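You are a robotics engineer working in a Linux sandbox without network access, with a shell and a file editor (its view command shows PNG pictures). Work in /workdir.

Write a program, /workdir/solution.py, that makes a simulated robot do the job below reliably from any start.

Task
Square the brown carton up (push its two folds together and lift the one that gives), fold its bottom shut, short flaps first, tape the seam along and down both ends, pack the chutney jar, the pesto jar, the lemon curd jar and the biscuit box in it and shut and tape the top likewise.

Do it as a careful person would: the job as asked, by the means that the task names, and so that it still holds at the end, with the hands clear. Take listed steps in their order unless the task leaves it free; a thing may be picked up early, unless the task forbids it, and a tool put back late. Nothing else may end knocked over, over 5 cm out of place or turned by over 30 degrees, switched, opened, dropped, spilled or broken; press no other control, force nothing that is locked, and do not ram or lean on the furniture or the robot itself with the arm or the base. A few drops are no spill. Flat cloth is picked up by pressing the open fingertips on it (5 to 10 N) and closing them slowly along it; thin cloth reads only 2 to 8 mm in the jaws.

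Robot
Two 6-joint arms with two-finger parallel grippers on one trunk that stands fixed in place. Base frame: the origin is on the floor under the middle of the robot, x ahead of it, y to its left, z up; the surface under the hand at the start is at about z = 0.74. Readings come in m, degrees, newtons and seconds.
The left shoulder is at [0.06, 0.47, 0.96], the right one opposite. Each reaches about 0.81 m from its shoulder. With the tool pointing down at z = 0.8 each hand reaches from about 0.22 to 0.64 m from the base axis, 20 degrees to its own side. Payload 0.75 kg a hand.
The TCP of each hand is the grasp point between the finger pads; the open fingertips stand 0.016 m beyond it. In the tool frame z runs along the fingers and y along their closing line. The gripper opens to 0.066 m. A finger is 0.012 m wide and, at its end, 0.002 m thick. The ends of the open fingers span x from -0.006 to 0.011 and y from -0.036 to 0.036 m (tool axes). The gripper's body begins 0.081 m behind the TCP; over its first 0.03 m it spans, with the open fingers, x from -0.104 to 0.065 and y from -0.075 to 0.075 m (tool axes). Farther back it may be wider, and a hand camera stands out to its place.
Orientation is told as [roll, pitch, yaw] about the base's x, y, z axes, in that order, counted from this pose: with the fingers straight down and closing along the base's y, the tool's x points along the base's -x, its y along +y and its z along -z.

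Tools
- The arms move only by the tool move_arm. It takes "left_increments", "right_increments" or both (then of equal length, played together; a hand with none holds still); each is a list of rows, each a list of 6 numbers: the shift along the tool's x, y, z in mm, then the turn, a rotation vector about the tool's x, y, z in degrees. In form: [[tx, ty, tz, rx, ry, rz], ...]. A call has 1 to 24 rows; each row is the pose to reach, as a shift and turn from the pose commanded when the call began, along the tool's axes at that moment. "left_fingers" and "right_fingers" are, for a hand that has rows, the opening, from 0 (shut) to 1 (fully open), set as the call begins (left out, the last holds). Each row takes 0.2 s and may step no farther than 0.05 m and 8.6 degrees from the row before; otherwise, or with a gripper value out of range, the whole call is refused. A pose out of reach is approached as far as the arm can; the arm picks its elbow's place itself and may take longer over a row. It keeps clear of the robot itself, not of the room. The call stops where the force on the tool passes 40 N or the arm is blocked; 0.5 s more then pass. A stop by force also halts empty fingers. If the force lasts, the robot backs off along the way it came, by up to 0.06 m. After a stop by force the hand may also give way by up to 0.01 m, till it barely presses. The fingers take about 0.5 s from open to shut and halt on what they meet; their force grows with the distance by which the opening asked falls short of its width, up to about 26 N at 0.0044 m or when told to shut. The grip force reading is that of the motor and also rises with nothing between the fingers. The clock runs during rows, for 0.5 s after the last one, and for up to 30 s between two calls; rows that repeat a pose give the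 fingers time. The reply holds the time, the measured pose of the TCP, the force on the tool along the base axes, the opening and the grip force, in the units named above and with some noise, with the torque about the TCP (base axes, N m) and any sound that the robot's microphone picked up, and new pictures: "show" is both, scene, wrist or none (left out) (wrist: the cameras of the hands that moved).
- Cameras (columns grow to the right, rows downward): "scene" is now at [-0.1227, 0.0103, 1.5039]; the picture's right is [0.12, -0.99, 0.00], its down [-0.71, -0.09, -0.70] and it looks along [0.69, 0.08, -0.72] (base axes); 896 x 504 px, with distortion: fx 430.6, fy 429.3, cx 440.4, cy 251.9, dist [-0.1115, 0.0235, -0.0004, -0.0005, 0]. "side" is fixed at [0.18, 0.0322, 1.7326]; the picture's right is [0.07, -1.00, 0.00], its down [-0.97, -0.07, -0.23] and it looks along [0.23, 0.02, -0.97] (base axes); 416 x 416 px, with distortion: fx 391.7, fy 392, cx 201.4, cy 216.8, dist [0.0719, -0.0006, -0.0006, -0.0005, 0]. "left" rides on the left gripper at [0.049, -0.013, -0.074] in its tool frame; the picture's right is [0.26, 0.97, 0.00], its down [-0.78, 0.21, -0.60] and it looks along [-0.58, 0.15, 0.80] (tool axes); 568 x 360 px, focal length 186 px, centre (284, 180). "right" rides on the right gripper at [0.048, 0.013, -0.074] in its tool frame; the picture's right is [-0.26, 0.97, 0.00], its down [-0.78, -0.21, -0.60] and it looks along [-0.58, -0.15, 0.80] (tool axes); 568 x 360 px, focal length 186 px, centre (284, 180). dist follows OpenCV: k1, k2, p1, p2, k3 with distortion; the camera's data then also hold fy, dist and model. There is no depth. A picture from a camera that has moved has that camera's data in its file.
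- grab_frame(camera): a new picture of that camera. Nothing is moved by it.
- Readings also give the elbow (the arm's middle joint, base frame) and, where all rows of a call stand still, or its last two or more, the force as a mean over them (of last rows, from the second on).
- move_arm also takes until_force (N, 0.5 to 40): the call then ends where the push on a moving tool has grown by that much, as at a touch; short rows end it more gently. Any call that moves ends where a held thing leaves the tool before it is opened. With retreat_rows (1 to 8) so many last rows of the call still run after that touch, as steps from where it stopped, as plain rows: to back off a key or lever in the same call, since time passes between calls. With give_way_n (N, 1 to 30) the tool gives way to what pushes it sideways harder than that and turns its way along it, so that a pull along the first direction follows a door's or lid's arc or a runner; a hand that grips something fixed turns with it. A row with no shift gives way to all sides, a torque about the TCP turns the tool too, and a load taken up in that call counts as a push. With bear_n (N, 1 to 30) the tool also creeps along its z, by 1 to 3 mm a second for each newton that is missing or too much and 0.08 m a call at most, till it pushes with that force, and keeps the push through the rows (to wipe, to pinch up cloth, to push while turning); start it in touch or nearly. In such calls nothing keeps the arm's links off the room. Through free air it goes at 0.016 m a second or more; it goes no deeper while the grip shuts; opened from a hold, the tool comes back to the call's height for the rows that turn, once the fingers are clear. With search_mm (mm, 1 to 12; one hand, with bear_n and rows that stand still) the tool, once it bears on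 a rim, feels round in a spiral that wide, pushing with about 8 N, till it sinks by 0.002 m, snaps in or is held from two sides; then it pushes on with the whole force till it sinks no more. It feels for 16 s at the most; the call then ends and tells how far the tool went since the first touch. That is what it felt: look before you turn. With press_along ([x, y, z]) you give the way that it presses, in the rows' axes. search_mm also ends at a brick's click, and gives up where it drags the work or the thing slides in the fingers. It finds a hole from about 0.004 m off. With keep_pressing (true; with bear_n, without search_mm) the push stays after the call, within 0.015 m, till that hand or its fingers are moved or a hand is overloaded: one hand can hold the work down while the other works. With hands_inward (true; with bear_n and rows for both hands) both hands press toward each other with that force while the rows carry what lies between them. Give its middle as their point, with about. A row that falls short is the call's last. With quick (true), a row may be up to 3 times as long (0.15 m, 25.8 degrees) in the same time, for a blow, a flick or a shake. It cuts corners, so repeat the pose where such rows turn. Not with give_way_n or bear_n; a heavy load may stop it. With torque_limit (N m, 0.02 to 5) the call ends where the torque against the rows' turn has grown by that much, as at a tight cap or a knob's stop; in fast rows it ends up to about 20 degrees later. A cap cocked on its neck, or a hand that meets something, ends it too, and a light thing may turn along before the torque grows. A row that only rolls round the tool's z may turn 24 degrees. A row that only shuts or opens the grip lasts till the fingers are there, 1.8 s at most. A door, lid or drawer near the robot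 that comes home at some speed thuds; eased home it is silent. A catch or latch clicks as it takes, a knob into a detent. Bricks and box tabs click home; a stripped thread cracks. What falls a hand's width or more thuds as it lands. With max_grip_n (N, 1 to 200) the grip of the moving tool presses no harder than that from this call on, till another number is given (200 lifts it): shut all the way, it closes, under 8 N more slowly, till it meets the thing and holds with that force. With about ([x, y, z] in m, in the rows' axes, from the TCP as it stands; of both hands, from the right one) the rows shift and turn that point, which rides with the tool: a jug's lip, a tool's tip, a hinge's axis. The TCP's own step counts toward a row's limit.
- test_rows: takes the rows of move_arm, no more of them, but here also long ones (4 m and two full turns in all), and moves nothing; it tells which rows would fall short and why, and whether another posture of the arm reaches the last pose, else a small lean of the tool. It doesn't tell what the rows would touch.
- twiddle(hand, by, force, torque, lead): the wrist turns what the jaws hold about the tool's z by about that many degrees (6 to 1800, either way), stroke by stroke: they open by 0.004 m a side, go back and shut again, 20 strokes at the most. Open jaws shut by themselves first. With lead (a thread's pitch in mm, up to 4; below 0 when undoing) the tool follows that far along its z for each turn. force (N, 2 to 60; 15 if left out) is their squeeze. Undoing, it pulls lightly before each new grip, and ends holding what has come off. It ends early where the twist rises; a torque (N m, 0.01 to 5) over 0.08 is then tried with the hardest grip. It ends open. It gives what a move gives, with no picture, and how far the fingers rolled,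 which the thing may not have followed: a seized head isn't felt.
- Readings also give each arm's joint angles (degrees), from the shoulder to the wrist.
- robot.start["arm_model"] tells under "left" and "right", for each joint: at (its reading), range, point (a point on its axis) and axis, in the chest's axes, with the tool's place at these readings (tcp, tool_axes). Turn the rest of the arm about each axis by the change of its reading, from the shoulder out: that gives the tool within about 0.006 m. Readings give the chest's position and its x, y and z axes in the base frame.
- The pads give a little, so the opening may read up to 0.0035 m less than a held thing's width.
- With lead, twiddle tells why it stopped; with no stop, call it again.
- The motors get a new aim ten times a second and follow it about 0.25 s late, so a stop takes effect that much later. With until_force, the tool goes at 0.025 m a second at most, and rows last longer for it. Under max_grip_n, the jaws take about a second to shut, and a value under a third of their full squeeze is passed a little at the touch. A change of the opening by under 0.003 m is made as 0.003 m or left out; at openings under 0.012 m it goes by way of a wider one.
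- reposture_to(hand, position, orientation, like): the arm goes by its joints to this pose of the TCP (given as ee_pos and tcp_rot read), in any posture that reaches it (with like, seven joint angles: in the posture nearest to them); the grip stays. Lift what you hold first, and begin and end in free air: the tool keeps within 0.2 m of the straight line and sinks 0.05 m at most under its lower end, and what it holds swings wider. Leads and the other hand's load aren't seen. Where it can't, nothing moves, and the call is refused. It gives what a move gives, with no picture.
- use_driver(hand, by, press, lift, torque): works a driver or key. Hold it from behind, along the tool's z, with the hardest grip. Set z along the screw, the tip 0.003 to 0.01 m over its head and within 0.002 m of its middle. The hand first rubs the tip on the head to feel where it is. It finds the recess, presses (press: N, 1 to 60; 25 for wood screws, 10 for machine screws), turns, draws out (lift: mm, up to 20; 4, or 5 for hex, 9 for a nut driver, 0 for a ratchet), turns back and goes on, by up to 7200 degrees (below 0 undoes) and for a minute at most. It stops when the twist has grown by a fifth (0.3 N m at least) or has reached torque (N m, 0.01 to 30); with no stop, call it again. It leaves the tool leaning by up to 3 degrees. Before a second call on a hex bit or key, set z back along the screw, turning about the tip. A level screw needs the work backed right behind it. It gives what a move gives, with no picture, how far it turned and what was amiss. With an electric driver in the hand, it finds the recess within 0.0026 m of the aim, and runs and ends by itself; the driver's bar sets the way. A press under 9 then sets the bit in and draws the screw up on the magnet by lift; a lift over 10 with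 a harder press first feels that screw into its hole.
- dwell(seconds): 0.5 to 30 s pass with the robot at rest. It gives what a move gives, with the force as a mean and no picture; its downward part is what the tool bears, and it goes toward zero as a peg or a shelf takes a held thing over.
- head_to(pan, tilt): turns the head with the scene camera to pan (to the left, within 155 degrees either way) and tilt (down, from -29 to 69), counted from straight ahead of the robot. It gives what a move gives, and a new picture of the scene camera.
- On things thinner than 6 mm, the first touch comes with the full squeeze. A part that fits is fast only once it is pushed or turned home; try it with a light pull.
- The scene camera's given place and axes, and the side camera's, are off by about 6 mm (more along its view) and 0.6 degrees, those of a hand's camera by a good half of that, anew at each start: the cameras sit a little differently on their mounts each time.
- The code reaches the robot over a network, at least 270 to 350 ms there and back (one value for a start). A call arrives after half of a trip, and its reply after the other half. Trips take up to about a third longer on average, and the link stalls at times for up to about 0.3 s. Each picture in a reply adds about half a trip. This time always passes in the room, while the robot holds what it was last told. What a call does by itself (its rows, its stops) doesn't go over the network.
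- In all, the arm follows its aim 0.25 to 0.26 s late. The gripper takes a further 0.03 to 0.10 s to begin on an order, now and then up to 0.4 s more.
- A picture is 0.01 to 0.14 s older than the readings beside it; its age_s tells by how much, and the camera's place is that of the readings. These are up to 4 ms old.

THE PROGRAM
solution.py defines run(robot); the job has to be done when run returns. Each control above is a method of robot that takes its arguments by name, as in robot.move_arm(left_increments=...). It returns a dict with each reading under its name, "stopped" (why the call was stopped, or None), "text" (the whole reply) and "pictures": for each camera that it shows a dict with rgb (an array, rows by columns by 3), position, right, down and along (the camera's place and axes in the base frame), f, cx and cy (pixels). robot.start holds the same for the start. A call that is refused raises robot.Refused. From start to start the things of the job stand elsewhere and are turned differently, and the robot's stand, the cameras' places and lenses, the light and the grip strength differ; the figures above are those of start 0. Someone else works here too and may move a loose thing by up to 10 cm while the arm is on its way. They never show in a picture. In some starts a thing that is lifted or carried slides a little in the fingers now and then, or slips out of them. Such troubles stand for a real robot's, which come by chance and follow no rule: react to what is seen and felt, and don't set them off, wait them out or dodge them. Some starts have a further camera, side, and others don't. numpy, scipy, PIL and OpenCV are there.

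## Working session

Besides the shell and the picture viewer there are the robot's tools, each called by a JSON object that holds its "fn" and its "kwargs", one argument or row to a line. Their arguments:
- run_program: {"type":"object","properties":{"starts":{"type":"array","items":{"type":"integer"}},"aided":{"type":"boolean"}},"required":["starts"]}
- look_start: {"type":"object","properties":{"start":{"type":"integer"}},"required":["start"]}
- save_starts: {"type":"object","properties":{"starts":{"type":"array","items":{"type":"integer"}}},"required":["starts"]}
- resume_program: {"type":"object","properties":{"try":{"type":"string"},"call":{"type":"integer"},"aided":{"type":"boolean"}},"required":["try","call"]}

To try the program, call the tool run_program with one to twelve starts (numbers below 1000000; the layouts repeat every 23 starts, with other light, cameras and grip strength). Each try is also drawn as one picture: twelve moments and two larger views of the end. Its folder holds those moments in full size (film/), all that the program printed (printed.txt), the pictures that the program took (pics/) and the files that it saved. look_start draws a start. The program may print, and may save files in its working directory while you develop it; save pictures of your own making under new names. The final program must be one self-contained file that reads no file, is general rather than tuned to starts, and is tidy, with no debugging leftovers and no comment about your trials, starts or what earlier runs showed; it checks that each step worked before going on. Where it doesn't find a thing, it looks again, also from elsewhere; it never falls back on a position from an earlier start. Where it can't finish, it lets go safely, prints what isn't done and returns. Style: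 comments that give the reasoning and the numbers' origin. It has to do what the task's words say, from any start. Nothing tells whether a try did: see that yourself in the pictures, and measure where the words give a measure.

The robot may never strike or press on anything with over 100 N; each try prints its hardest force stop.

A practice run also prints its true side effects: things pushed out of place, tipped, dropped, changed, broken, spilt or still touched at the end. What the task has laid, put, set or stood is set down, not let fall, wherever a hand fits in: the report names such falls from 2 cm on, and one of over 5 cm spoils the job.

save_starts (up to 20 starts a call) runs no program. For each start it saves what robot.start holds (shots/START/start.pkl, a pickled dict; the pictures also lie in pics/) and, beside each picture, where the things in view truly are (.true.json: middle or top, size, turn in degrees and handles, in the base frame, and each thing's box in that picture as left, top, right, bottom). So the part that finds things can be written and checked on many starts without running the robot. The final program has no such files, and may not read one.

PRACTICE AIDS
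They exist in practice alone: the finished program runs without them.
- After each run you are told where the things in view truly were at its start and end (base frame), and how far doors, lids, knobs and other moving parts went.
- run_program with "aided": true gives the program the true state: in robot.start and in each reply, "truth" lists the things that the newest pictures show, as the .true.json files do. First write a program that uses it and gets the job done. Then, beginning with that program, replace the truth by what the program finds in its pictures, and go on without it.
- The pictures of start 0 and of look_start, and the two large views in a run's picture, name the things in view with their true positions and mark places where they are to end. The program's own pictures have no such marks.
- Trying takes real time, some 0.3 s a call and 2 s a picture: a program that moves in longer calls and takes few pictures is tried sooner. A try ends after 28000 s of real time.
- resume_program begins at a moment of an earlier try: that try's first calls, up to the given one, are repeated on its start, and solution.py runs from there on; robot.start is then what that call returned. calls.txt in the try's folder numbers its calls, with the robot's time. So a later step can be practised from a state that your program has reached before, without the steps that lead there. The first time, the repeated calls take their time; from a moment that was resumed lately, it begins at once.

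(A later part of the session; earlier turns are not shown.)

```bash
cd /workdir && ls && wc -l src/*.py && cat src/a_core.py
```

```text
L
__pycache__
dev
mk.sh
old
pics
runs
shots
solution.py
src
start0
v
  347 src/a_core.py
  305 src/b_vision.py
  118 src/b_vision2.py
  178 src/c_room.py
  347 src/d_square.py
  195 src/e_flaps.py
  124 src/f_tape.py
   82 src/g_turn.py
 1696 total
import contextlib
import functools
import itertools
import re
import warnings

import cv2
import numpy as np
from scipy import ndimage, optimize
from scipy.spatial.transform import Rotation

warnings.filterwarnings("ignore", message="Gimbal lock")


class Failed(Exception):
    """A step did not work."""


class Stopped(Failed):
    """The robot ended a move early: by force, blocked, or because a held thing left the hand."""


# ----------------------------------------------------------------------------
# Geometry.  A pose is a pair (position, rotation matrix) in the base frame.
# ----------------------------------------------------------------------------
X, Y, Z = np.eye(3)
FINGERS_DOWN = np.diag([-1.0, 1.0, -1.0])


def vec(*parts):
    return np.array(parts, float)


def unit(v):
    return np.asarray(v, float) / np.linalg.norm(v)


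def flat(v):
    return np.asarray(v, float) * (1, 1, 0)


def heading(degrees):
    return vec(np.cos(np.radians(degrees)), np.sin(np.radians(degrees)), 0)


def bearing(v):
    return float(np.degrees(np.arctan2(v[1], v[0])))


def wrap(degrees, period=360):
    return (degrees + period / 2) % period - period / 2


def spin(degrees):
    return cv2.Rodrigues(np.radians(vec(*degrees)))[0]


def turn(axis, degrees):
    return spin(unit(axis) * degrees)


def rotvec(matrix):
    return np.degrees(Rotation.from_matrix(matrix).as_rotvec())


def tool_axes(along, back):
    """Tool frame whose fingers point `along` and whose x (the camera's side) is nearest to `back`."""
    z = unit(along)
    x = unit(back - (back @ z) * z)
    return np.column_stack([x, np.cross(z, x), z])


def leaning(toward, tilt):
    """Fingers `tilt` degrees up from straight down toward a level direction, camera below."""
    s, c = np.sin(np.radians(tilt)), np.cos(np.radians(tilt))
    return tool_axes(toward * s - Z * c, -toward * c - Z * s)


TIP = 0.016  # the fingertips stand this far beyond the TCP


def tips_at(point, axes):
    return point - axes[:, 2] * TIP, axes


# ----------------------------------------------------------------------------
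# The arms.  Link lengths and joint ranges are those of robot.start["arm_model"].
# ----------------------------------------------------------------------------
UPPER_ARM = vec(0.05955, 0, 0.3)
FOREARM, HAND = 0.3, 0.1998
REACH = 0.596  # from shoulder to wrist, 1 cm short of the straight arm
RANGES = np.array([[-175, 175], [-104, 70], [2, 178], [-175, 175], [-105, 126], [-175, 175]], float)
STIFFNESS = vec(84, 265, 240, 64, 120, 20)  # N m / rad, from the force readings while pressing


class Arm:
    """Kinematics of one arm, and the command that brings its soft joints to a wanted pose."""

    def __init__(self, name):
        self.name = name
        self.sign = 1 if name == "right" else -1
        self.shoulder = vec(0.06, -0.47 * self.sign, 0.96)
        self.nose = Z * TIP  # the point that pushes, in the tool's frame
        self.load = 0.0, self.nose  # weight (N) and middle of what the hand holds
        self.offsets = np.zeros(6)  # true joint angles minus read ones, see calibrate()

    def read(self, reply):
        name = self.name
        axes = Rotation.from_euler("xyz", reply[name + "_tcp_rot"], degrees=True).as_matrix()
        self.told = vec(*reply[name + "_ee_pos"]), axes @ FINGERS_DOWN
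        self.told_joints = np.delete(vec(*reply[name + "_joint angles"]), 2)
        self.pose = self.corrected(self.told, self.told_joints, self.offsets)
        self.joints = self.told_joints + self.offsets
        self.force = vec(*reply[name + "_wrist_force"])
        self.gap = reply[name + "_finger_gap"]

    def corrected(self, pose, q, offsets):
        """Where a thing on the hand truly is that is told to be at `pose` with the joints reading q."""
        told, true = self.chain(q)[2], self.chain(q + offsets)[2]
        change = true[1] @ told[1].T
        return true[0] + change @ (pose[0] - told[0]), change @ pose[1]

    def take_stock(self):
        """After a stop the robot's command is the measured pose."""
        self.goal, self.sent = self.pose, self.told
        self.goal_joints = self.joints
        self.lean = np.zeros(6)
        self.trim = np.zeros(6)
        self.push = np.zeros(3)

    def chain(self, q):
        """Elbow, wrist and tool pose at these joint angles."""
        axes = turn(Z, self.sign * q[0]) @ turn(Y, q[1])
        elbow = self.shoulder + axes @ UPPER_ARM
        axes = axes @ turn(Y, q[2] - 90)
        wrist = elbow + axes[:, 0] * FOREARM
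        axes = axes @ turn(X, self.sign * q[3]) @ turn(Y, q[4]) @ turn(X, self.sign * q[5])
        return elbow, wrist, (wrist + axes[:, 0] * HAND, axes[:, ::-1] * (-1, 1, 1))

    def postures(self, pose):
        """The two elbow-up solutions (wrist plain, wrist flipped), or none when out of reach."""
        position, axes = pose
        wrist = position - axes[:, 2] * HAND - self.shoulder
        upper, span, out = np.linalg.norm(UPPER_ARM), np.linalg.norm(wrist), np.hypot(*wrist[:2])
        cosine = (upper ** 2 + span ** 2 - FOREARM ** 2) / (2 * upper * span)
        if abs(cosine) > 1:
            return []
        rise = np.arctan2(wrist[2], out) + np.arccos(cosine)
        slope = np.degrees(np.arctan2(wrist[2] - upper * np.sin(rise), out - upper * np.cos(rise)))
        shoulder = 90 - np.degrees(rise + np.arctan2(UPPER_ARM[0], UPPER_ARM[2]))
        forearm = turn(Z, bearing(wrist)) @ turn(Y, -slope)
        a, b, c = Rotation.from_matrix(forearm.T @ (axes * (-1, 1, 1))[:, ::-1]).as_euler("XYX", degrees=True)
        arm = self.sign * bearing(wrist), shoulder, 90 - slope - shoulder
        return [vec(*arm, self.sign * a, b, self.sign * c),
                vec(*arm, wrap(self.sign * a + 180), -b, wrap(self.sign * c + 180))]

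    def posture(self, pose):
        """The posture with the plain wrist, which all steps use."""
        found = self.postures(self.within_reach(pose))
        if not found or room(found[0] - self.offsets) < 0:
            raise Failed(f"the {self.name} arm cannot reach {np.round(pose[0], 3)}")
        return found[0]

    def within_reach(self, pose):
        """The pose, leaning about its fingertips toward the shoulder as far as the arm's length asks."""
        tips = pose[0] + pose[1][:, 2] * TIP
        for lean in range(50):
            axes = turn(np.cross(tips - self.shoulder, Z), lean) @ pose[1]
            if np.linalg.norm(tips - axes[:, 2] * (HAND + TIP) - self.shoulder) <= REACH:
                break
        return tips_at(tips, axes)

    def nearest(self, pose, q):
        """The posture that a continuous motion from q takes; rolls may run past their ranges."""
        found = [q + wrap(p - q) for p in self.postures(pose)]
        return min(found, key=lambda p: np.abs(p - q).sum()) if found else None

    def aim(self, pose, fade=True):
        """Make `pose` the goal and return the command for it: goal plus sag plus friction lag."""
        q = self.nearest(pose, self.goal_joints)
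        if q is None or room(q - self.offsets) < 0:
            raise Failed(f"the {self.name} arm cannot reach {np.round(pose[0], 3)}")
        self.lean = np.clip(self.lean + (q - self.goal_joints) / 0.2, -1, 1)
        if fade:  # a correction only holds near the place where it was measured
            self.trim = self.trim * np.exp(-np.linalg.norm(pose[0] - self.goal[0]) / 0.15)
        self.goal, self.goal_joints = pose, q
        # Fitted to the joint readings in free air: gravity pulls shoulder and elbow down, and a moving
        # joint trails by its friction, which in the shoulder grows with the hand's lever (degrees).
        lever = np.linalg.norm(flat(pose[0] - pose[1][:, 2] * HAND * 0.6 - self.shoulder))
        sag = vec(0, 2.75 * lever - 0.25, 0.5, 0, 0, 0)
        friction = vec(0.15, 1.8 * lever - 0.05, 0.53, 0.2, 0.22, 0.22)
        give = self.give(q, self.push, self.nose) + self.give(q, Z * self.load[0], self.load[1])
        command = q - self.offsets - sag + self.lean * friction + self.trim + give
        return self.chain(np.clip(command, *RANGES.T))[2]

    def give(self, q, force, point):
        """By how many degrees the joints must be sent past q for this point of the tool to exert this force."""
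        if not force.any():
            return 0
        points = [pose[0] + pose[1] @ point for *_, pose in map(self.chain, [q, *(q + np.eye(6) * 0.1)])]
        return np.degrees((points[1:] - points[0]) @ force / np.radians(0.1) / STIFFNESS)

    @property
    def lag(self):
        """How far the tool has stayed behind its goal: about 2 mm in free air, more against a thing."""
        return self.goal[0] - self.pose[0]

    @property
    def tips(self):
        return self.pose[0] + self.pose[1][:, 2] * TIP

    def shifted(self, by):
        return self.goal[0] + by, self.goal[1]


def room(q):
    """Degrees left to the nearest joint limit."""
    return float(np.minimum(q - RANGES[:, 0], RANGES[:, 1] - q).min())


def between(start, end, count):
    swing = Rotation.from_matrix(start[1].T @ end[1]).as_rotvec()
    return [(start[0] + (end[0] - start[0]) * t, start[1] @ Rotation.from_rotvec(swing * t).as_matrix())
            for t in np.arange(1, count + 1) / count]


def increment(base, pose):
    return [*map(float, base[1].T @ (pose[0] - base[0]) * 1000), *map(float, rotvec(base[1].T @ pose[1]))]


class Body:
    """Both arms, moved by poses in the base frame."""

    def __init__(self, robot):
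        self.robot = robot
        self.left, self.right = self.arms = Arm("left"), Arm("right")
        self.heard = []
        for arm in self.arms:
            arm.read(robot.start)
            arm.take_stock()

    def call(self, name, **arguments):
        reply = getattr(self.robot, name)(**arguments)
        if "left_ee_pos" in reply:
            for arm in self.arms:
                arm.read(reply)
        for line in reply["text"].splitlines():
            if line.startswith("heard"):
                self.heard += re.findall("rip|snap|thud", line)
        return reply

    def reposture(self, arm, q):
        """Go to these joint angles by the robot's own planner, which also makes the command known."""
        arm.goal_joints, arm.lean, arm.trim = q, np.zeros(6), np.zeros(6)
        position, axes = arm.sent = arm.aim(arm.chain(q)[2])
        self.call("reposture_to", hand=arm.name, position=position.tolist(), like=np.insert(q, 2, 0).tolist(),
                  orientation=Rotation.from_matrix(axes @ FINGERS_DOWN).as_euler("xyz", degrees=True).tolist())

    def move(self, paths, step=0.03, swing=6.0, fingers=None, push=None, rest=0, **options):
        """Play {arm: pose or list of poses} together.

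        step (m) and swing (degrees) limit a row of 0.2 s; rest adds rows that stand still;
        push is {arm: force} that the fingertips are to exert from the first of the poses on.
        """
        fingers, push = fingers or {}, push or {}
        paths = {arm: [arm.within_reach(pose) for pose in ([path] if isinstance(path, tuple) else path)]
                 for arm, path in paths.items()}
        for arm in (*fingers, *push):
            paths.setdefault(arm, [arm.goal])
        rows = {arm: [] for arm in paths}
        for i in range(max(map(len, paths.values()))):
            ends = {arm: path[min(i, len(path) - 1)] for arm, path in paths.items()}
            gains = {arm: push.get(arm, arm.push) - arm.push for arm in paths}
            count = int(np.ceil(max(max(np.linalg.norm(end[0] - arm.goal[0]) / step, np.linalg.norm(gains[arm]) / 4,
                                        np.linalg.norm(rotvec(arm.goal[1].T @ end[1])) / swing, 1)
                                    for arm, end in ends.items()) - 1e-6))
            for arm, end in ends.items():
                for pose in between(arm.goal, end, count):
                    arm.push = arm.push + gains[arm] / count
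                    rows[arm].append(arm.aim(pose))
        self.send({arm: poses + poses[-1:] * rest for arm, poses in rows.items()}, fingers, **options)

    def send(self, commands, fingers=None, **options):
        """Send {arm: commanded poses}, with rows added where a step is over the robot's limit."""
        rows = {arm: [arm.sent] for arm in commands}
        for poses in zip(*commands.values()):
            steps = [increment(rows[arm][-1], pose) for arm, pose in zip(rows, poses)]
            count = 1 + int(max(max(np.linalg.norm(step[:3]) / 49, np.linalg.norm(step[3:]) / 8.4) for step in steps))
            for arm, pose in zip(rows, poses):
                rows[arm] += between(rows[arm][-1], pose, count)
        for first in range(1, len(next(iter(rows.values()))), 24):
            arguments = dict(options)
            for arm, poses in rows.items():
                batch = poses[first:first + 24]
                arguments[arm.name + "_increments"] = [increment(arm.sent, pose) for pose in batch]
                arm.sent = batch[-1]
                if fingers and arm in fingers and first == 1:
                    arguments[arm.name + "_fingers"] = float(fingers[arm])
            reply = self.call("move_arm", **arguments)
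            stopped = reply["stopped"] or ("out of reach" if "out of reach" in reply["text"] else None)
            if stopped:
                for arm in rows:
                    arm.take_stock()
                raise Stopped(stopped)

    def settle(self, *arms):
        """In free air: take out what the readings show to be left of the error."""
        rows = {}
        for arm in arms:
            error = arm.goal_joints - arm.nearest(arm.pose, arm.goal_joints)
            error[3:] *= abs(arm.goal_joints[4]) > 12  # a straight wrist's rolls are ill-defined
            lean = np.clip(arm.lean + error / 0.2, -1, 1)
            arm.lean, arm.trim = lean, np.clip(arm.trim + 0.8 * error, -2.5, 2.5)
            rows[arm] = [arm.aim(arm.goal)]
        self.send(rows)

    def place(self, paths, **options):
        """Move through free air and settle."""
        self.move(paths, **options)
        self.settle(*paths)

    def grip(self, fingers, **options):
        self.move({}, fingers=fingers, rest=3, **options)

    def travel(self, targets, **options):
        """Go by the joints to {arm: joint angles or pose}; the caller sees to it that the way is free."""
        targets = {arm: arm.posture(aim) if isinstance(aim, tuple) else aim for arm, aim in targets.items()}
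        count = max(np.max(np.abs(q - arm.goal_joints) / (3.5, 3, 4, 5, 4, 6)) for arm, q in targets.items())
        shares = np.linspace(0, 1, int(count) + 2)[1:]
        self.move({arm: [arm.chain(arm.goal_joints + (q - arm.goal_joints) * t)[2] for t in shares]
                   for arm, q in targets.items()}, step=0.045, swing=7.5, **options)

    def feel(self, ways, reach, lag=0.004, step=0.004):
        """Advance {arm: direction} in steps till each arm trails by `lag`, so touches something.

        The force readings carry up to 15 N of friction, while the pose readings are steady.
        Returns the arms that touched within `reach`.
        """
        ways, touched = dict(ways), []
        for _ in range(int(np.ceil(reach / step))):
            self.move({arm: arm.shifted(way * step) for arm, way in ways.items()})
            for arm in [arm for arm, way in ways.items() if arm.lag @ way > lag]:
                touched.append(arm)
                del ways[arm]
            if not ways:
                break
        return touched
```

```bash
cd /workdir && cat src/c_room.py
```

```text
# ----------------------------------------------------------------------------
# What must not be touched, and the state of the job.
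# ----------------------------------------------------------------------------
PARKED = vec(40, -9, 96, 0, 93, 5)  # either arm's joints with the hand high on its own side
ASIDE = vec(0, -9, 96, 0, 93, 0)  # the same, out of the scene camera's way


def block(x, y, z):
    return np.array(list(itertools.product(*(np.linspace(a, b, int((b - a) / 0.025) + 2) for a, b in (x, y, z)))))


# The gripper in the tool's frame: rail, depth camera, hand camera, wrist, and the open fingers' backs.
GRIPPER = np.vstack([block((-0.023, 0.023), (-0.075, 0.075), (-0.111, -0.081)),
                     block((-0.104, -0.04), (-0.022, 0.022), (-0.13, -0.085)),
                     block((0.037, 0.065), (-0.026, 0.026), (-0.088, -0.06)),
                     block((-0.035, 0.035), (-0.035, 0.035), (-0.24, -0.111))])
FINGERS = np.array([(x * width, y * back, z) for z, width, back in ((0.014, 0.006, 0.036), (-0.01, 0.011, 0.047),
                                                                    (-0.03, 0.015, 0.056), (-0.055, 0.02, 0.065))
                    for x in (-1, 1) for y in (-1, 1)])


def posts(points, radius, top):
    """Obstacles are upright cylinders: x, y, radius and height of the top."""
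    return np.array([(*point[:2], radius, top) for point in points]).reshape(-1, 4)


def gun_posts(front, nose):
    """The lying tape gun, from its handle's front end: handle, roll, and the arm that bears the roller."""
    left = np.cross(Z, nose)
    return np.vstack([posts(np.linspace(front, front - nose * 0.125, 7), 0.015, TABLE + 0.045),
                      posts([front + nose * 0.058 + left * 0.03], 0.053, TABLE + 0.06),
                      posts(np.linspace(front, front + nose * 0.155 - left * 0.03, 7), 0.02, TABLE + 0.06)])


def distance(points, obstacles):
    """From the nearest of the points to the nearest obstacle."""
    beside = np.linalg.norm(points[:, None, :2] - obstacles[:, :2], axis=2) - obstacles[:, 2]
    return np.maximum(beside, points[:, 2:] - obstacles[:, 3]).min(initial=1)


def leeway(arm, pose, obstacles, carton=None):
    """How far (m) the hand at this pose is from trouble; below 0 it is in it.

    A degree to a joint's limit or to a nearly straight wrist counts as 3 mm.  The robot's own platform ends
    at x = 0.2 and z = 0.82, and the robot refuses to bring a wrist within 0.12 m of its shoulder's axis.
    """
    found = arm.postures(pose)
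    if not found or np.linalg.norm(pose[0] - pose[1][:, 2] * HAND - arm.shoulder) > REACH:
        return -1.0
    wrist = pose[0] - pose[1][:, 2] * HAND - arm.shoulder
    points = pose[0] + np.vstack([GRIPPER, FINGERS]) @ pose[1].T
    margins = [room(found[0]) * 0.003, (found[0][4] - 15) * 0.003, np.hypot(*wrist[:2]) - 0.12,
               np.maximum(points[:, 0] - 0.2, points[:, 2] - 0.82).min(), distance(points, obstacles)]
    if carton:
        middles, axes, halves = carton.boards()
        margins.append((abs(np.einsum("bij,nbj->nbi", axes, points[:, None] - middles)) - halves).max(2).min())
    return min(margins)


# How far the carton's freedoms are in doubt when it is looked for, in each of its states.
FLAT = changes(0.02, 0.003, 0.3, 5)
LYING = changes(0.02, 0.001, 0.5, 6, corner=12, upper=2, lower=2)
HANGING = changes(0.012, 0.005, 3, 3, corner=12, upper=3, lower=2)
STANDING = changes(0.015, 0.001, 0.5, 6, corner=8, upper=12, lower=2)
HELD = changes(0.008, 0.001, 0.5, 4, corner=3, upper=10, lower=1)
TAPED = changes(0.015, 0.001, 0.5, 6, corner=1, upper=2, lower=2)


class Job:
    """The robot, and what it has seen."""

    def __init__(self, robot):
        self.body = Body(robot)
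        self.eyes = Eyes(self.body)
        self.carton = self.edge = self.tray = self.gun = None

    def views(self, arm, spot):
        """Pictures to seek a thing in: the scene camera's, then a hand's from above round `spot`."""
        yield self.eyes.look()
        for swing in (0, -25, 25):
            out = turn(Z, swing) @ unit(flat(spot - arm.shoulder))
            self.body.travel({arm: tips_at(flat(spot) - out * 0.14 + Z * 0.97, leaning(out, 5))}, fingers={arm: 1})
            yield self.eyes.look(arm.name)

    def seek(self, name, finder, arm, spot):
        for view in self.views(arm, spot):
            found = finder(view)
            if found is not None:
                return found
        raise Failed(f"the {name} is nowhere to be seen")

    def survey(self):
        """Look over the table with the arms aside."""
        self.body.travel(dict.fromkeys(self.body.arms, ASIDE))
        self.edge = find_table_edge(self.eyes.look())
        self.tray = self.seek("tray", find_tray, self.body.left, vec(0.5, 0.2, 0))
        self.seek_gun()

    def seek_gun(self):
        right = self.body.right
        ahead = flat(right.shoulder) + X * 0.42
        self.gun = self.seek("tape gun", lambda view: find_gun(view, ahead, 0.35), right, ahead)

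    def obstacles(self):
        """The tray, the row of things down its middle, and the tape gun."""
        middle = self.tray.mean(0)
        way = np.linalg.svd(self.tray - middle)[2][0]
        return np.vstack([posts(self.tray, 0.002, TABLE + 0.013), gun_posts(*self.gun),
                          posts(np.linspace(middle - way * 0.14, middle + way * 0.14, 12), 0.03, TRAY_FLOOR + JAR[1])])

    def locate(self, doubt, *hands, guess=None):
        """Find the carton near where it should be; failing that, farther off, and then with all cameras."""
        guess = guess or self.carton
        views = [self.eyes.look(camera) for camera in ("scene", *(arm.name for arm in hands))]
        carton, shares = self.eyes.fit(guess, doubt, views)
        for more in ((), [arm for arm in self.body.arms if arm.offsets.any() and arm not in hands]):
            if shares[0] < 0.75:
                views += [self.eyes.look(arm.name) for arm in more]
                other, others = self.eyes.fit(views[0].search(guess, 110, 50), doubt, views, (20, 14, 10, 7, 5, 4, 3))
                if others[0] > shares[0]:
                    carton, shares = other, others
        if shares[0] < 0.5:
            raise Failed("the carton does not look as it should")
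        self.carton = carton
        return carton

    def free_place(self, overhang, x, y, gap):
        """The place for the standing carton nearest to (x, y) that keeps `gap` from the tray and has its
        middle `overhang` behind the table's edge.  Where it must be farther ahead, it is farther left too, or
        the left hand would not reach it.
        """
        ahead = max(x, self.edge + overhang)
        corners = np.array([ALONG * i * 0.104 + np.cross(Z, ALONG) * j * 0.079 for i, j in ((1, 1), (1, -1), (-1, -1), (-1, 1))])
        place = vec(ahead, y + ahead - x, TABLE)
        while distance(rim(place + corners), self.obstacles()) < gap and place[1] > -0.14:
            place -= Y * 0.005
        return place


ALONG = heading(160)  # the seam's direction at which both hands reach all four flaps, and the gun the seam

# Postures that look at the flat carton and between them move every joint widely: of some hundred such
# postures, the seven that leave the least doubt in the fingertips' place (0.8 mm).
VIEWPOINTS = {
    "left": ((43, 35, 85, 78, 55, -55), (43, 48, 42, 31, 88, -96), (81, 37, 70, -63, 69, -135), (79, 29, 96, -74, 55, -92),
             (77, 41, 60, -40, 76, 23), (76, 45, 44, -21, 86, 88), (32, 53, 51, 73, 81, 111)),
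    "right": ((6, 34, 70, 53, 98, 117), (72, 47, 47, -28, 105, 54), (79, 19, 110, -68, 81, 14), (84, 34, 86, -56, 89, -108),
              (79, 37, 75, -54, 102, -144), (21, 36, 55, 28, 92, -160), (18, 22, 100, 55, 65, -20))}


def calibrate(job):
    """Use the flat carton as a target to find the joints' offsets and how the three cameras are mounted.

    As read, the fingertips are up to 15 mm and 6 degrees off; afterwards they agree with the pictures to 1 or 2 mm.
    """
    body, eyes = job.body, job.eyes
    for _ in range(3):
        job.locate(FLAT)
        views = [eyes.look()]
        for arm in body.arms:
            for q in VIEWPOINTS[arm.name]:
                body.travel({arm: vec(*q)}, fingers={arm: 1}, rest=2)
                views.append(eyes.look(arm.name))
            body.travel({arm: PARKED})
        views.append(eyes.look())
        before = dict(eyes.errors)
        carton, shares = eyes.fit(lying(job.carton.wall(LEFT)[0], job.carton.along), changes(0.02, 0.0005, 0.1, 3), views,
                                  (36, 30, 20, 12, 8, 5, 4, 3, 3), learn=True)
        if min(shares[0], shares[-1]) > 0.7 and np.median(shares) > 0.7:
            job.carton = carton
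            for arm in body.arms:
                arm.offsets = eyes.errors[arm.name][6:]
                body.reposture(arm, ASIDE)
            return
        eyes.errors = before  # the carton was moved meanwhile
    raise Failed("the cameras do not agree about the carton")
```

```bash
cd /workdir && cat src/d_square.py
```

```text
# ----------------------------------------------------------------------------
# Squaring the carton.  It comes flat with its bottom flaps toward the robot.  `origin` is on the table under
# the middle of its lower long wall, and `across` runs from its left fold to its right one.
# ----------------------------------------------------------------------------
def flat_frame(carton):
    return flat(carton.wall(LEFT)[0]) + Z * TABLE, unit(flat(carton.along))


def footprint(origin, across, spare=0.0):
    up = np.cross(Z, across) * (HEIGHT / 2 + FLAP)
    start, end = origin - across * LENGTH / 2, origin + across * (LENGTH / 2 + WIDTH + spare)
    return rim(np.array([start - up, start + up, end + up, end - up]))


def corner_at(point, toward, tilt):
    """The shut, leaning hand with the upper corner of its 12 mm wide fingertips at `point`."""
    axes = leaning(toward, tilt)
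    return tips_at(point + axes[:, 0] * 0.006, axes)


def beside_folds(body, origin, across, gap, height):
    """The push only buckles the carton where it acts on the creases themselves, 3.5 and 9 mm above the table.

    A fingertip that stands on the table meets them with its upper corner when it leans by 15 and by 42 degrees.
    """
    return {body.left: corner_at(origin - across * (LENGTH / 2 + gap) + Z * (height + 0.003), across, 15),
            body.right: corner_at(origin + across * (LENGTH / 2 + WIDTH + gap) + Z * (height + 0.008), -across, 42)}


def in_fold(crease, across, angle):
    """The right hand with its fingertip's corner in the notch of the fold, which turns half as fast as the
    wall that rises from `crease`; and the way from there to the other fold.
    """
    wall = turn(np.cross(across, Z), angle) @ across * WIDTH
    return corner_at(crease + wall, -across, np.interp(angle, (20, 50, 90), (42, 25, 3))), -unit(across * LENGTH + wall)


def opening(stop, crease, across):
    """Left pose, right pose, way to push and the tube, stage by stage; the left fingertips begin at `stop`.

    The creases spring back by 50 degrees, so the tube is opened to 80 to stay open at 30.  The rising left
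    wall would meet the left hand's camera: that hand leans away, a little sideways to keep its wrist bent.
    Meanwhile the tube is handed to the right, so that it does not lean over the tray, and turned to where
    the right wrist stays bent when it takes the flap.
    """
    for angle, aside, ahead, lean, share in ((46, 0.01, 0, 15, 0), (50, 0.04, 0, 22, 0.5), (62, 0.06, 0, 33, 1), (82, 0.07, 0, 42, 1),
                                             (62, 0.06, 0.01, 33, 1), (48, 0.05, 0.02, 22, 1), (32, 0.04, 0.025, 15, 1)):
        swing = turn(Z, min(0, -72 - bearing(across)) * share)
        way, tips = swing @ across, stop + across * aside + np.cross(Z, across) * ahead
        axes = tool_axes(way * np.tan(np.radians(lean)) + np.cross(way, Z) * (lean - 15) / 90 - Z, -way)
        there = tips + swing @ (crease - stop)
        yield tips_at(tips, axes), *in_fold(there, way, angle), lying(there - way * LENGTH / 2, way, 28)


def roof_grasp(carton, back, lift, dip):
    """The right hand at the lying tube's upper bottom flap, its fingers `dip` degrees below level.

    Dipped like the forearm, by about 50 degrees, they swerve to the right to keep the wrist bent.
    """
    across = unit(flat(carton.along))
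    up = np.cross(Z, across)
    point = carton.crease(RIGHT)[0] + across * 0.02 - up * (0.05 + back) + Z * lift
    return point, turn(Z, np.interp(dip, (24, 45), (0, -12))) @ tool_axes(turn(across, -dip) @ up, across)


# There is no room behind the flap for a straight way in: the lower finger swings under its edge.
ROOF_WAY = (0.035, 0.03, 50), (0.02, 0.004, 40), (0, 0, 24)


def squaring_place(job):
    """Where, between tray and tape gun, the hands have the most room for squaring the carton."""
    body, obstacles = job.body, job.obstacles()

    def margins(origin, across):
        outline = footprint(origin, across)
        yield min(distance(outline, obstacles), 0.64 - outline[:, 0].max(), origin[0] - across[0] * 0.12 - job.edge)
        for arm, pose in beside_folds(body, origin, across, 0.018, 0).items():
            yield leeway(arm, pose, obstacles)
        stages = list(opening(origin - across * LENGTH / 2, origin + across * LENGTH / 2, across))
        for stage in ROOF_WAY[-2:]:
            yield leeway(body.right, roof_grasp(stages[-1][3], *stage), obstacles) + 0.01
        for pose, *_ in stages[3::3]:
            yield leeway(body.left, pose, obstacles) + 0.005

    best = -1, None
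    for x, y, yaw in itertools.product(np.arange(0.35, 0.47, 0.015), np.arange(-0.2, 0.04, 0.015), range(-105, -44, 5)):
        place, cost, merit = (vec(x, y, TABLE), heading(yaw)), 0.05 * np.hypot(x - 0.39, y + 0.1) + 0.0001 * abs(yaw + 70), 1
        for margin in margins(*place):
            merit = min(merit, min(margin, 0.03) - cost)
            if merit < best[0]:
                break
        else:
            best = merit, place
    return best[1]


def pads(hands, origin, across, height=0.0):
    """The open hands on the flat carton, far apart.  Fingertips only grip within 15 degrees of upright, so the
    left hand, which has the longer way, takes the nearest spot.  The right one alone takes the middle.
    """
    poses = {}
    for arm in hands:
        spot = origin + across * (0.19 if len(hands) == 2 else 0.075) + Z * height
        if arm.name == "left":
            up = np.cross(Z, across)
            spot += up * np.clip(unit(arm.shoulder - origin) @ up * 0.3, -0.08, 0.08) - across * 0.245
        poses[arm] = tips_at(spot, leaning(unit(flat(spot - arm.shoulder)), 12 if arm.name == "left" else 4))
    return poses


def plan_drag(job, start, goal):
    """The hands and the way for them to slide the flat carton by, between the tray and the tape gun."""
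    body, obstacles = job.body, job.obstacles()
    farthest = max(0.64, footprint(*start)[:, 0].max()) + 0.01

    def clearance(frame):
        outline = footprint(*frame)
        return min(distance(outline, obstacles), farthest - outline[:, 0].max(), 0.02)

    def reach(frame):
        return min(leeway(arm, pose, obstacles) for arm, pose in pads(body.arms, *frame, 0.02).items())

    def route(bulge, late):
        """Poses about the carton's middle, with a bulge in the way and the turn made early or late."""
        ends = [origin + across * WIDTH / 2 for origin, across in (start, goal)]
        for share in np.linspace(0, 1, 9):
            across = heading(bearing(start[1]) + wrap(bearing(goal[1]) - bearing(start[1])) * share ** late)
            yield ends[0] + (ends[1] - ends[0]) * share + bulge * np.sin(share * np.pi) - across * WIDTH / 2, across

    ways = [list(route(vec(x, y, 0), late)) for x in (0, -0.03) for y in (0, 0.03, -0.03) for late in (1, 0.4, 2.5)]
    ways = [way for way in ways if all(reach(frame) > 0.005 for frame in way)]
    if ways:
        return body.arms, max(ways, key=lambda way: sum(map(clearance, way)))
    # One hand cannot turn the carton; it only brings it to where the other one reaches.
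    frames = [(start[0] + vec(x, y, 0), start[1]) for x in np.arange(0.02, -0.15, -0.02) for y in np.arange(-0.02, 0.2, 0.02)]
    return [body.right], [start, max(frames, key=lambda frame: min(clearance(frame), reach(frame), frame[0][0] - job.edge - 0.04)
                                     - 0.02 * np.linalg.norm(frame[0] - goal[0]))]


def drag_flat(job, goal, tolerance):
    """Slide the flat carton under the fingertips till no point of it is farther from its goal than `tolerance`."""
    body = job.body
    for _ in range(8):
        start = flat_frame(job.locate(FLAT))
        if np.linalg.norm(footprint(*start) - footprint(*goal), axis=1).max() < tolerance:
            return
        hands, way = plan_drag(job, start, goal)
        body.travel(pads(hands, *start, 0.11), fingers=dict.fromkeys(hands, 1))
        body.place(pads(hands, *start, 0.035))
        if np.linalg.norm(flat_frame(job.locate(FLAT))[0] - start[0]) < 0.015:  # still where it was
            body.move(pads(hands, *start, 0.026))
            body.feel(dict.fromkeys(hands, -Z), 0.04, lag=0.0025, step=0.003)
            heights = {arm: arm.goal[0][2] - pose[0][2] for arm, pose in pads(hands, *start).items()}
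            body.move({arm: [pads(hands, *frame, heights[arm])[arm] for frame in way[1:]] for arm in hands}, step=0.012, swing=3)
            for _ in range(2):  # the soft arms trail by a centimetre and more
                body.move({arm: arm.shifted(flat(pose[0] - arm.pose[0])) for arm, pose in pads(hands, *way[-1]).items()}, step=0.012)
            body.move({arm: (arm.pose[0] + Z * 0.01, arm.goal[1]) for arm in hands})
            job.carton = lying(*way[-1])
        body.move({arm: arm.shifted(Z * 0.1) for arm in hands})
        body.travel(dict.fromkeys(hands, PARKED))
        tolerance += 0.002
    raise Failed("the flat carton does not follow the hands")


def pop_open(job, raised):
    """Push the two folds together and lift the right one till the tube pops open, then open it wide.

    `raised` sets the right fingertip higher on its fold.  A tube that has once popped stays ajar.
    """
    body = job.body
    left, right = body.arms
    origin, across = flat_frame(job.carton)
    ajar = job.carton.corner if job.carton.corner > 7 else None

    def hands(height):
        poses = beside_folds(body, origin, across, 0.014, height)
        if ajar:
            poses[right] = in_fold(origin + across * (LENGTH / 2 + 0.014) + Z * (height - 0.004), across, ajar)[0]
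        return poses

    body.travel(hands(0.12), fingers={left: 0, right: 0})
    body.place(hands(0.03))
    if np.linalg.norm(flat_frame(job.locate(LYING))[0] - origin) > 0.006:
        return
    body.place(hands(0.01))
    body.feel({left: -Z} if ajar else {left: -Z, right: -Z}, 0.03, lag=0.003, step=0.003)
    body.move({left: (flat(left.goal[0]) + Z * (left.pose[0][2] - 0.004), left.goal[1]),
               right: (flat(right.goal[0]) + Z * (right.pose[0][2] + raised), right.goal[1])})
    if not body.feel({right: -across}, 0.07, lag=0.006 if ajar else 0.014, step=0.007):
        return
    right.goal = right.pose[0], right.goal[1]
    crease = right.tips - right.goal[1][:, 0] * 0.006 - turn(np.cross(across, Z), ajar or 2) @ across * WIDTH
    # It buckles at 15 to 20 N.  At 44 degrees the fold of a carton that is still flat lies 23 mm outside the arc.
    for angle, force in ((2, 6), (6, 12), (10, 18), (14, 21), (21, 12), (32, 7), (44, 6))[5 if ajar else 0:]:
        pose, way = in_fold(crease, across, angle)
        body.move({right: pose}, push={right: way * force}, step=0.01, rest=1)
        if abs(right.lag @ across) > 0.012:
            body.move({right: in_fold(crease + across * 0.012, across, ajar or 2)[0]}, push={right: 0 * Z}, step=0.01)
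            return
    job.carton = job.carton.changed(changes(corner=12))
    # Pushed along the table, the left fingertips would dig in.
    body.move({left: (left.pose[0] + Z * 0.005, left.goal[1])})
    for stop, pose, way, job.carton in opening(left.goal[0] + left.goal[1][:, 2] * TIP, crease, across):
        body.move({left: stop, right: pose}, push={right: way * 6}, step=0.012, swing=4)
    body.move({}, push={right: 0 * Z})


def open_tube(job):
    """From the flat carton to a tube that lies open by about 30 degrees."""
    body = job.body
    left, right = body.arms
    place = squaring_place(job)
    for raised in (0, 0.001, -0.002, 0.002, 0, -0.003):
        if job.locate(LYING).corner < 7:
            job.carton = lying(*flat_frame(job.carton))
            drag_flat(job, place, 0.014)
        with contextlib.suppress(Stopped):
            pop_open(job, raised)
        across = flat_frame(job.carton)[1]
        body.move({right: [right.shifted(across * 0.015), right.shifted(across * 0.015 + Z * 0.1)],
                   left: [left.shifted(Z * 0.03 - across * 0.015), left.shifted(Z * 0.15 - across * 0.03)]},
                  push={right: 0 * Z})
        body.travel({left: PARKED})
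        if job.locate(LYING).corner > 23:
            return
        body.travel({right: PARKED})
    raise Failed("the carton does not pop open")


def holds_card(arm):
    """A 3.5 mm board reads 2 to 4 mm in the jaws."""
    return 0.0013 < arm.gap < 0.007


def pinch(crease, outward, angle, back):
    """The hand that holds a flap by its free edge, `angle` degrees inward from upright."""
    flap = turn(np.cross(outward, Z), angle) @ Z
    return crease + flap * 0.05, tool_axes(-flap, back)


def long_flaps(body, place, yaw, corner, spreads=(0, 0)):
    """Both hands' poses on the long flaps of a tube that hangs 2 cm above `place`.

    They hold toward opposite corners, so that bringing them together squares the tube.
    """
    centre, along = place + Z * (FLAP + HEIGHT + 0.02), heading(yaw)
    side, half = np.cross(Z, along), heading(yaw + corner) * WIDTH / 2
    return {body.left: pinch(centre - half - along * 0.04, -side, -spreads[0], along),
            body.right: pinch(centre + half + along * 0.02, side, -spreads[1], along)}


def lift_tube(job, place):
    """Take the lying tube by its upper bottom flap and let it hang bottom up."""
    body, right = job.body, job.body.right
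    for _ in range(3):
        body.move({right: roof_grasp(job.carton, 0.03, 0.11, 75)}, fingers={right: 0.65})
        tube = job.locate(LYING)
        way = [roof_grasp(tube, *stage) for stage in ROOF_WAY]
        body.place({right: way[0]}, step=0.02, swing=4)
        body.place({right: way[1:]}, step=0.012, swing=4)
        body.grip({right: 0})
        if holds_card(right):
            break
        body.grip({right: 0.65})
        body.move({right: way[1::-1]}, step=0.012, swing=4)
    else:
        raise Failed("the right hand does not get hold of the tube's flap")
    # Turning about the level long edge keeps the tube's weight from shearing it.
    hung = long_flaps(body, place + vec(-0.035, -0.05, 0), -112, tube.corner)[right]
    body.place({right: [roof_grasp(tube, -0.01, 0.07, 32), roof_grasp(tube, -0.02, 0.15, 55),
                        roof_grasp(tube, -0.02, 0.18, 90), hung]}, step=0.015, swing=4)
    job.locate(HANGING, guess=tube.carried(roof_grasp(tube, 0, 0, 0), right.pose))


def bend_square(job, place):
    """The left hand takes the other long flap, both bend the hanging tube square, and the right sets it down."""
    body = job.body
    left, right = body.arms
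    for _ in range(3):
        along = unit(flat(job.carton.along))
        point, axes = pinch(job.carton.crease(LEFT)[0] - along * 0.04, np.cross(along, Z), 0, along)
        # Wider open, the inner finger would land on the short flap next to this one.
        body.travel({left: (point + Z * 0.06 + Y * 0.02, axes)}, fingers={left: 0.42})
        body.place({left: (point + Z * 0.045, axes)})
        body.move({left: (point, axes)}, step=0.015)
        body.grip({left: 0})
        if holds_card(left) and left.lag[2] > -0.008:
            break
        body.grip({left: 0.42})
        body.move({left: left.shifted(Z * 0.07)})
        job.locate(HANGING, left)
    else:
        raise Failed("the left hand does not get hold of the tube's flap")
    # The creases spring back by about 47 degrees: bent to their limit of 135 they leave the tube square.
    # A crease is stiff till it has once been bent by 20 degrees.  The left flap is loosened here, for a
    # push to fold it later; the right one stays stiff, for the short flaps to square the tube against.
    for x, y, yaw, corner, spreads in (
            (-0.025, -0.03, -135, 60, (5, 5)), (-0.015, 0, -155, 90, (20, 5)), (-0.015, 0.01, -170, 115, (40, 5)),
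            (-0.015, 0.01, -175, 148, (52, 5)), (-0.015, 0.01, -175, 122, (30, 5)), (-0.025, 0.02, -172, 104, (-8, 6))):
        body.move(long_flaps(body, place + vec(x, y, 0), yaw, corner, spreads), step=0.01, swing=4)
    body.grip({left: 0.7})
    body.move({left: left.shifted(Z * 0.05 + Y * 0.03)})
    body.travel({left: PARKED})


def set_down(job, place):
    """The right hand, which holds the right long flap, stands the tube on `place`."""
    body, right = job.body, job.body.right
    over = long_flaps(body, place, bearing(ALONG), 90)[right]
    body.place({right: over}, step=0.01, swing=4)
    tube = job.locate(HANGING, guess=standing(place, ALONG).changed(changes(height=0.02)))
    body.move({right: right.shifted(flat(place - tube.centre) - Z * 0.008)}, step=0.01)
    body.feel({right: -Z}, 0.025, lag=0.002, step=0.003)
    body.grip({right: 0.7})
    body.move({right: right.shifted(Z * 0.06)})
    job.locate(STANDING, guess=standing(place, ALONG).but(corner=tube.corner))


def sight_flat(job, view):
    """Seek the flat carton all over the table."""
    carton, shares = job.eyes.fit(view.search(lying(vec(0.46, -0.08, 0), -Y), 120, 60), FLAT, [view])
    job.carton = carton if shares[0] > 0.6 else None
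    return job.carton


def get_ready(job):
    """Find the things, bring the flat carton between the hands and calibrate on it."""
    body = job.body
    for arm in body.arms:
        body.reposture(arm, ASIDE)
    body.call("head_to", pan=-5, tilt=52)  # the head then stays, so that its camera's calibration holds
    job.survey()
    job.seek("carton", lambda view: sight_flat(job, view), body.right, vec(0.45, -0.15, 0))
    drag_flat(job, squaring_place(job), 0.04)
    calibrate(job)
    job.survey()


def square_up(job):
    """Make a square tube of the opened carton and stand it bottom up."""
    place = job.free_place(0.08, 0.355, -0.07, 0.03)
    bending = vec(0.345, min(place[1], -0.07), TABLE)
    lift_tube(job, bending)
    bend_square(job, bending)
    set_down(job, place)
```

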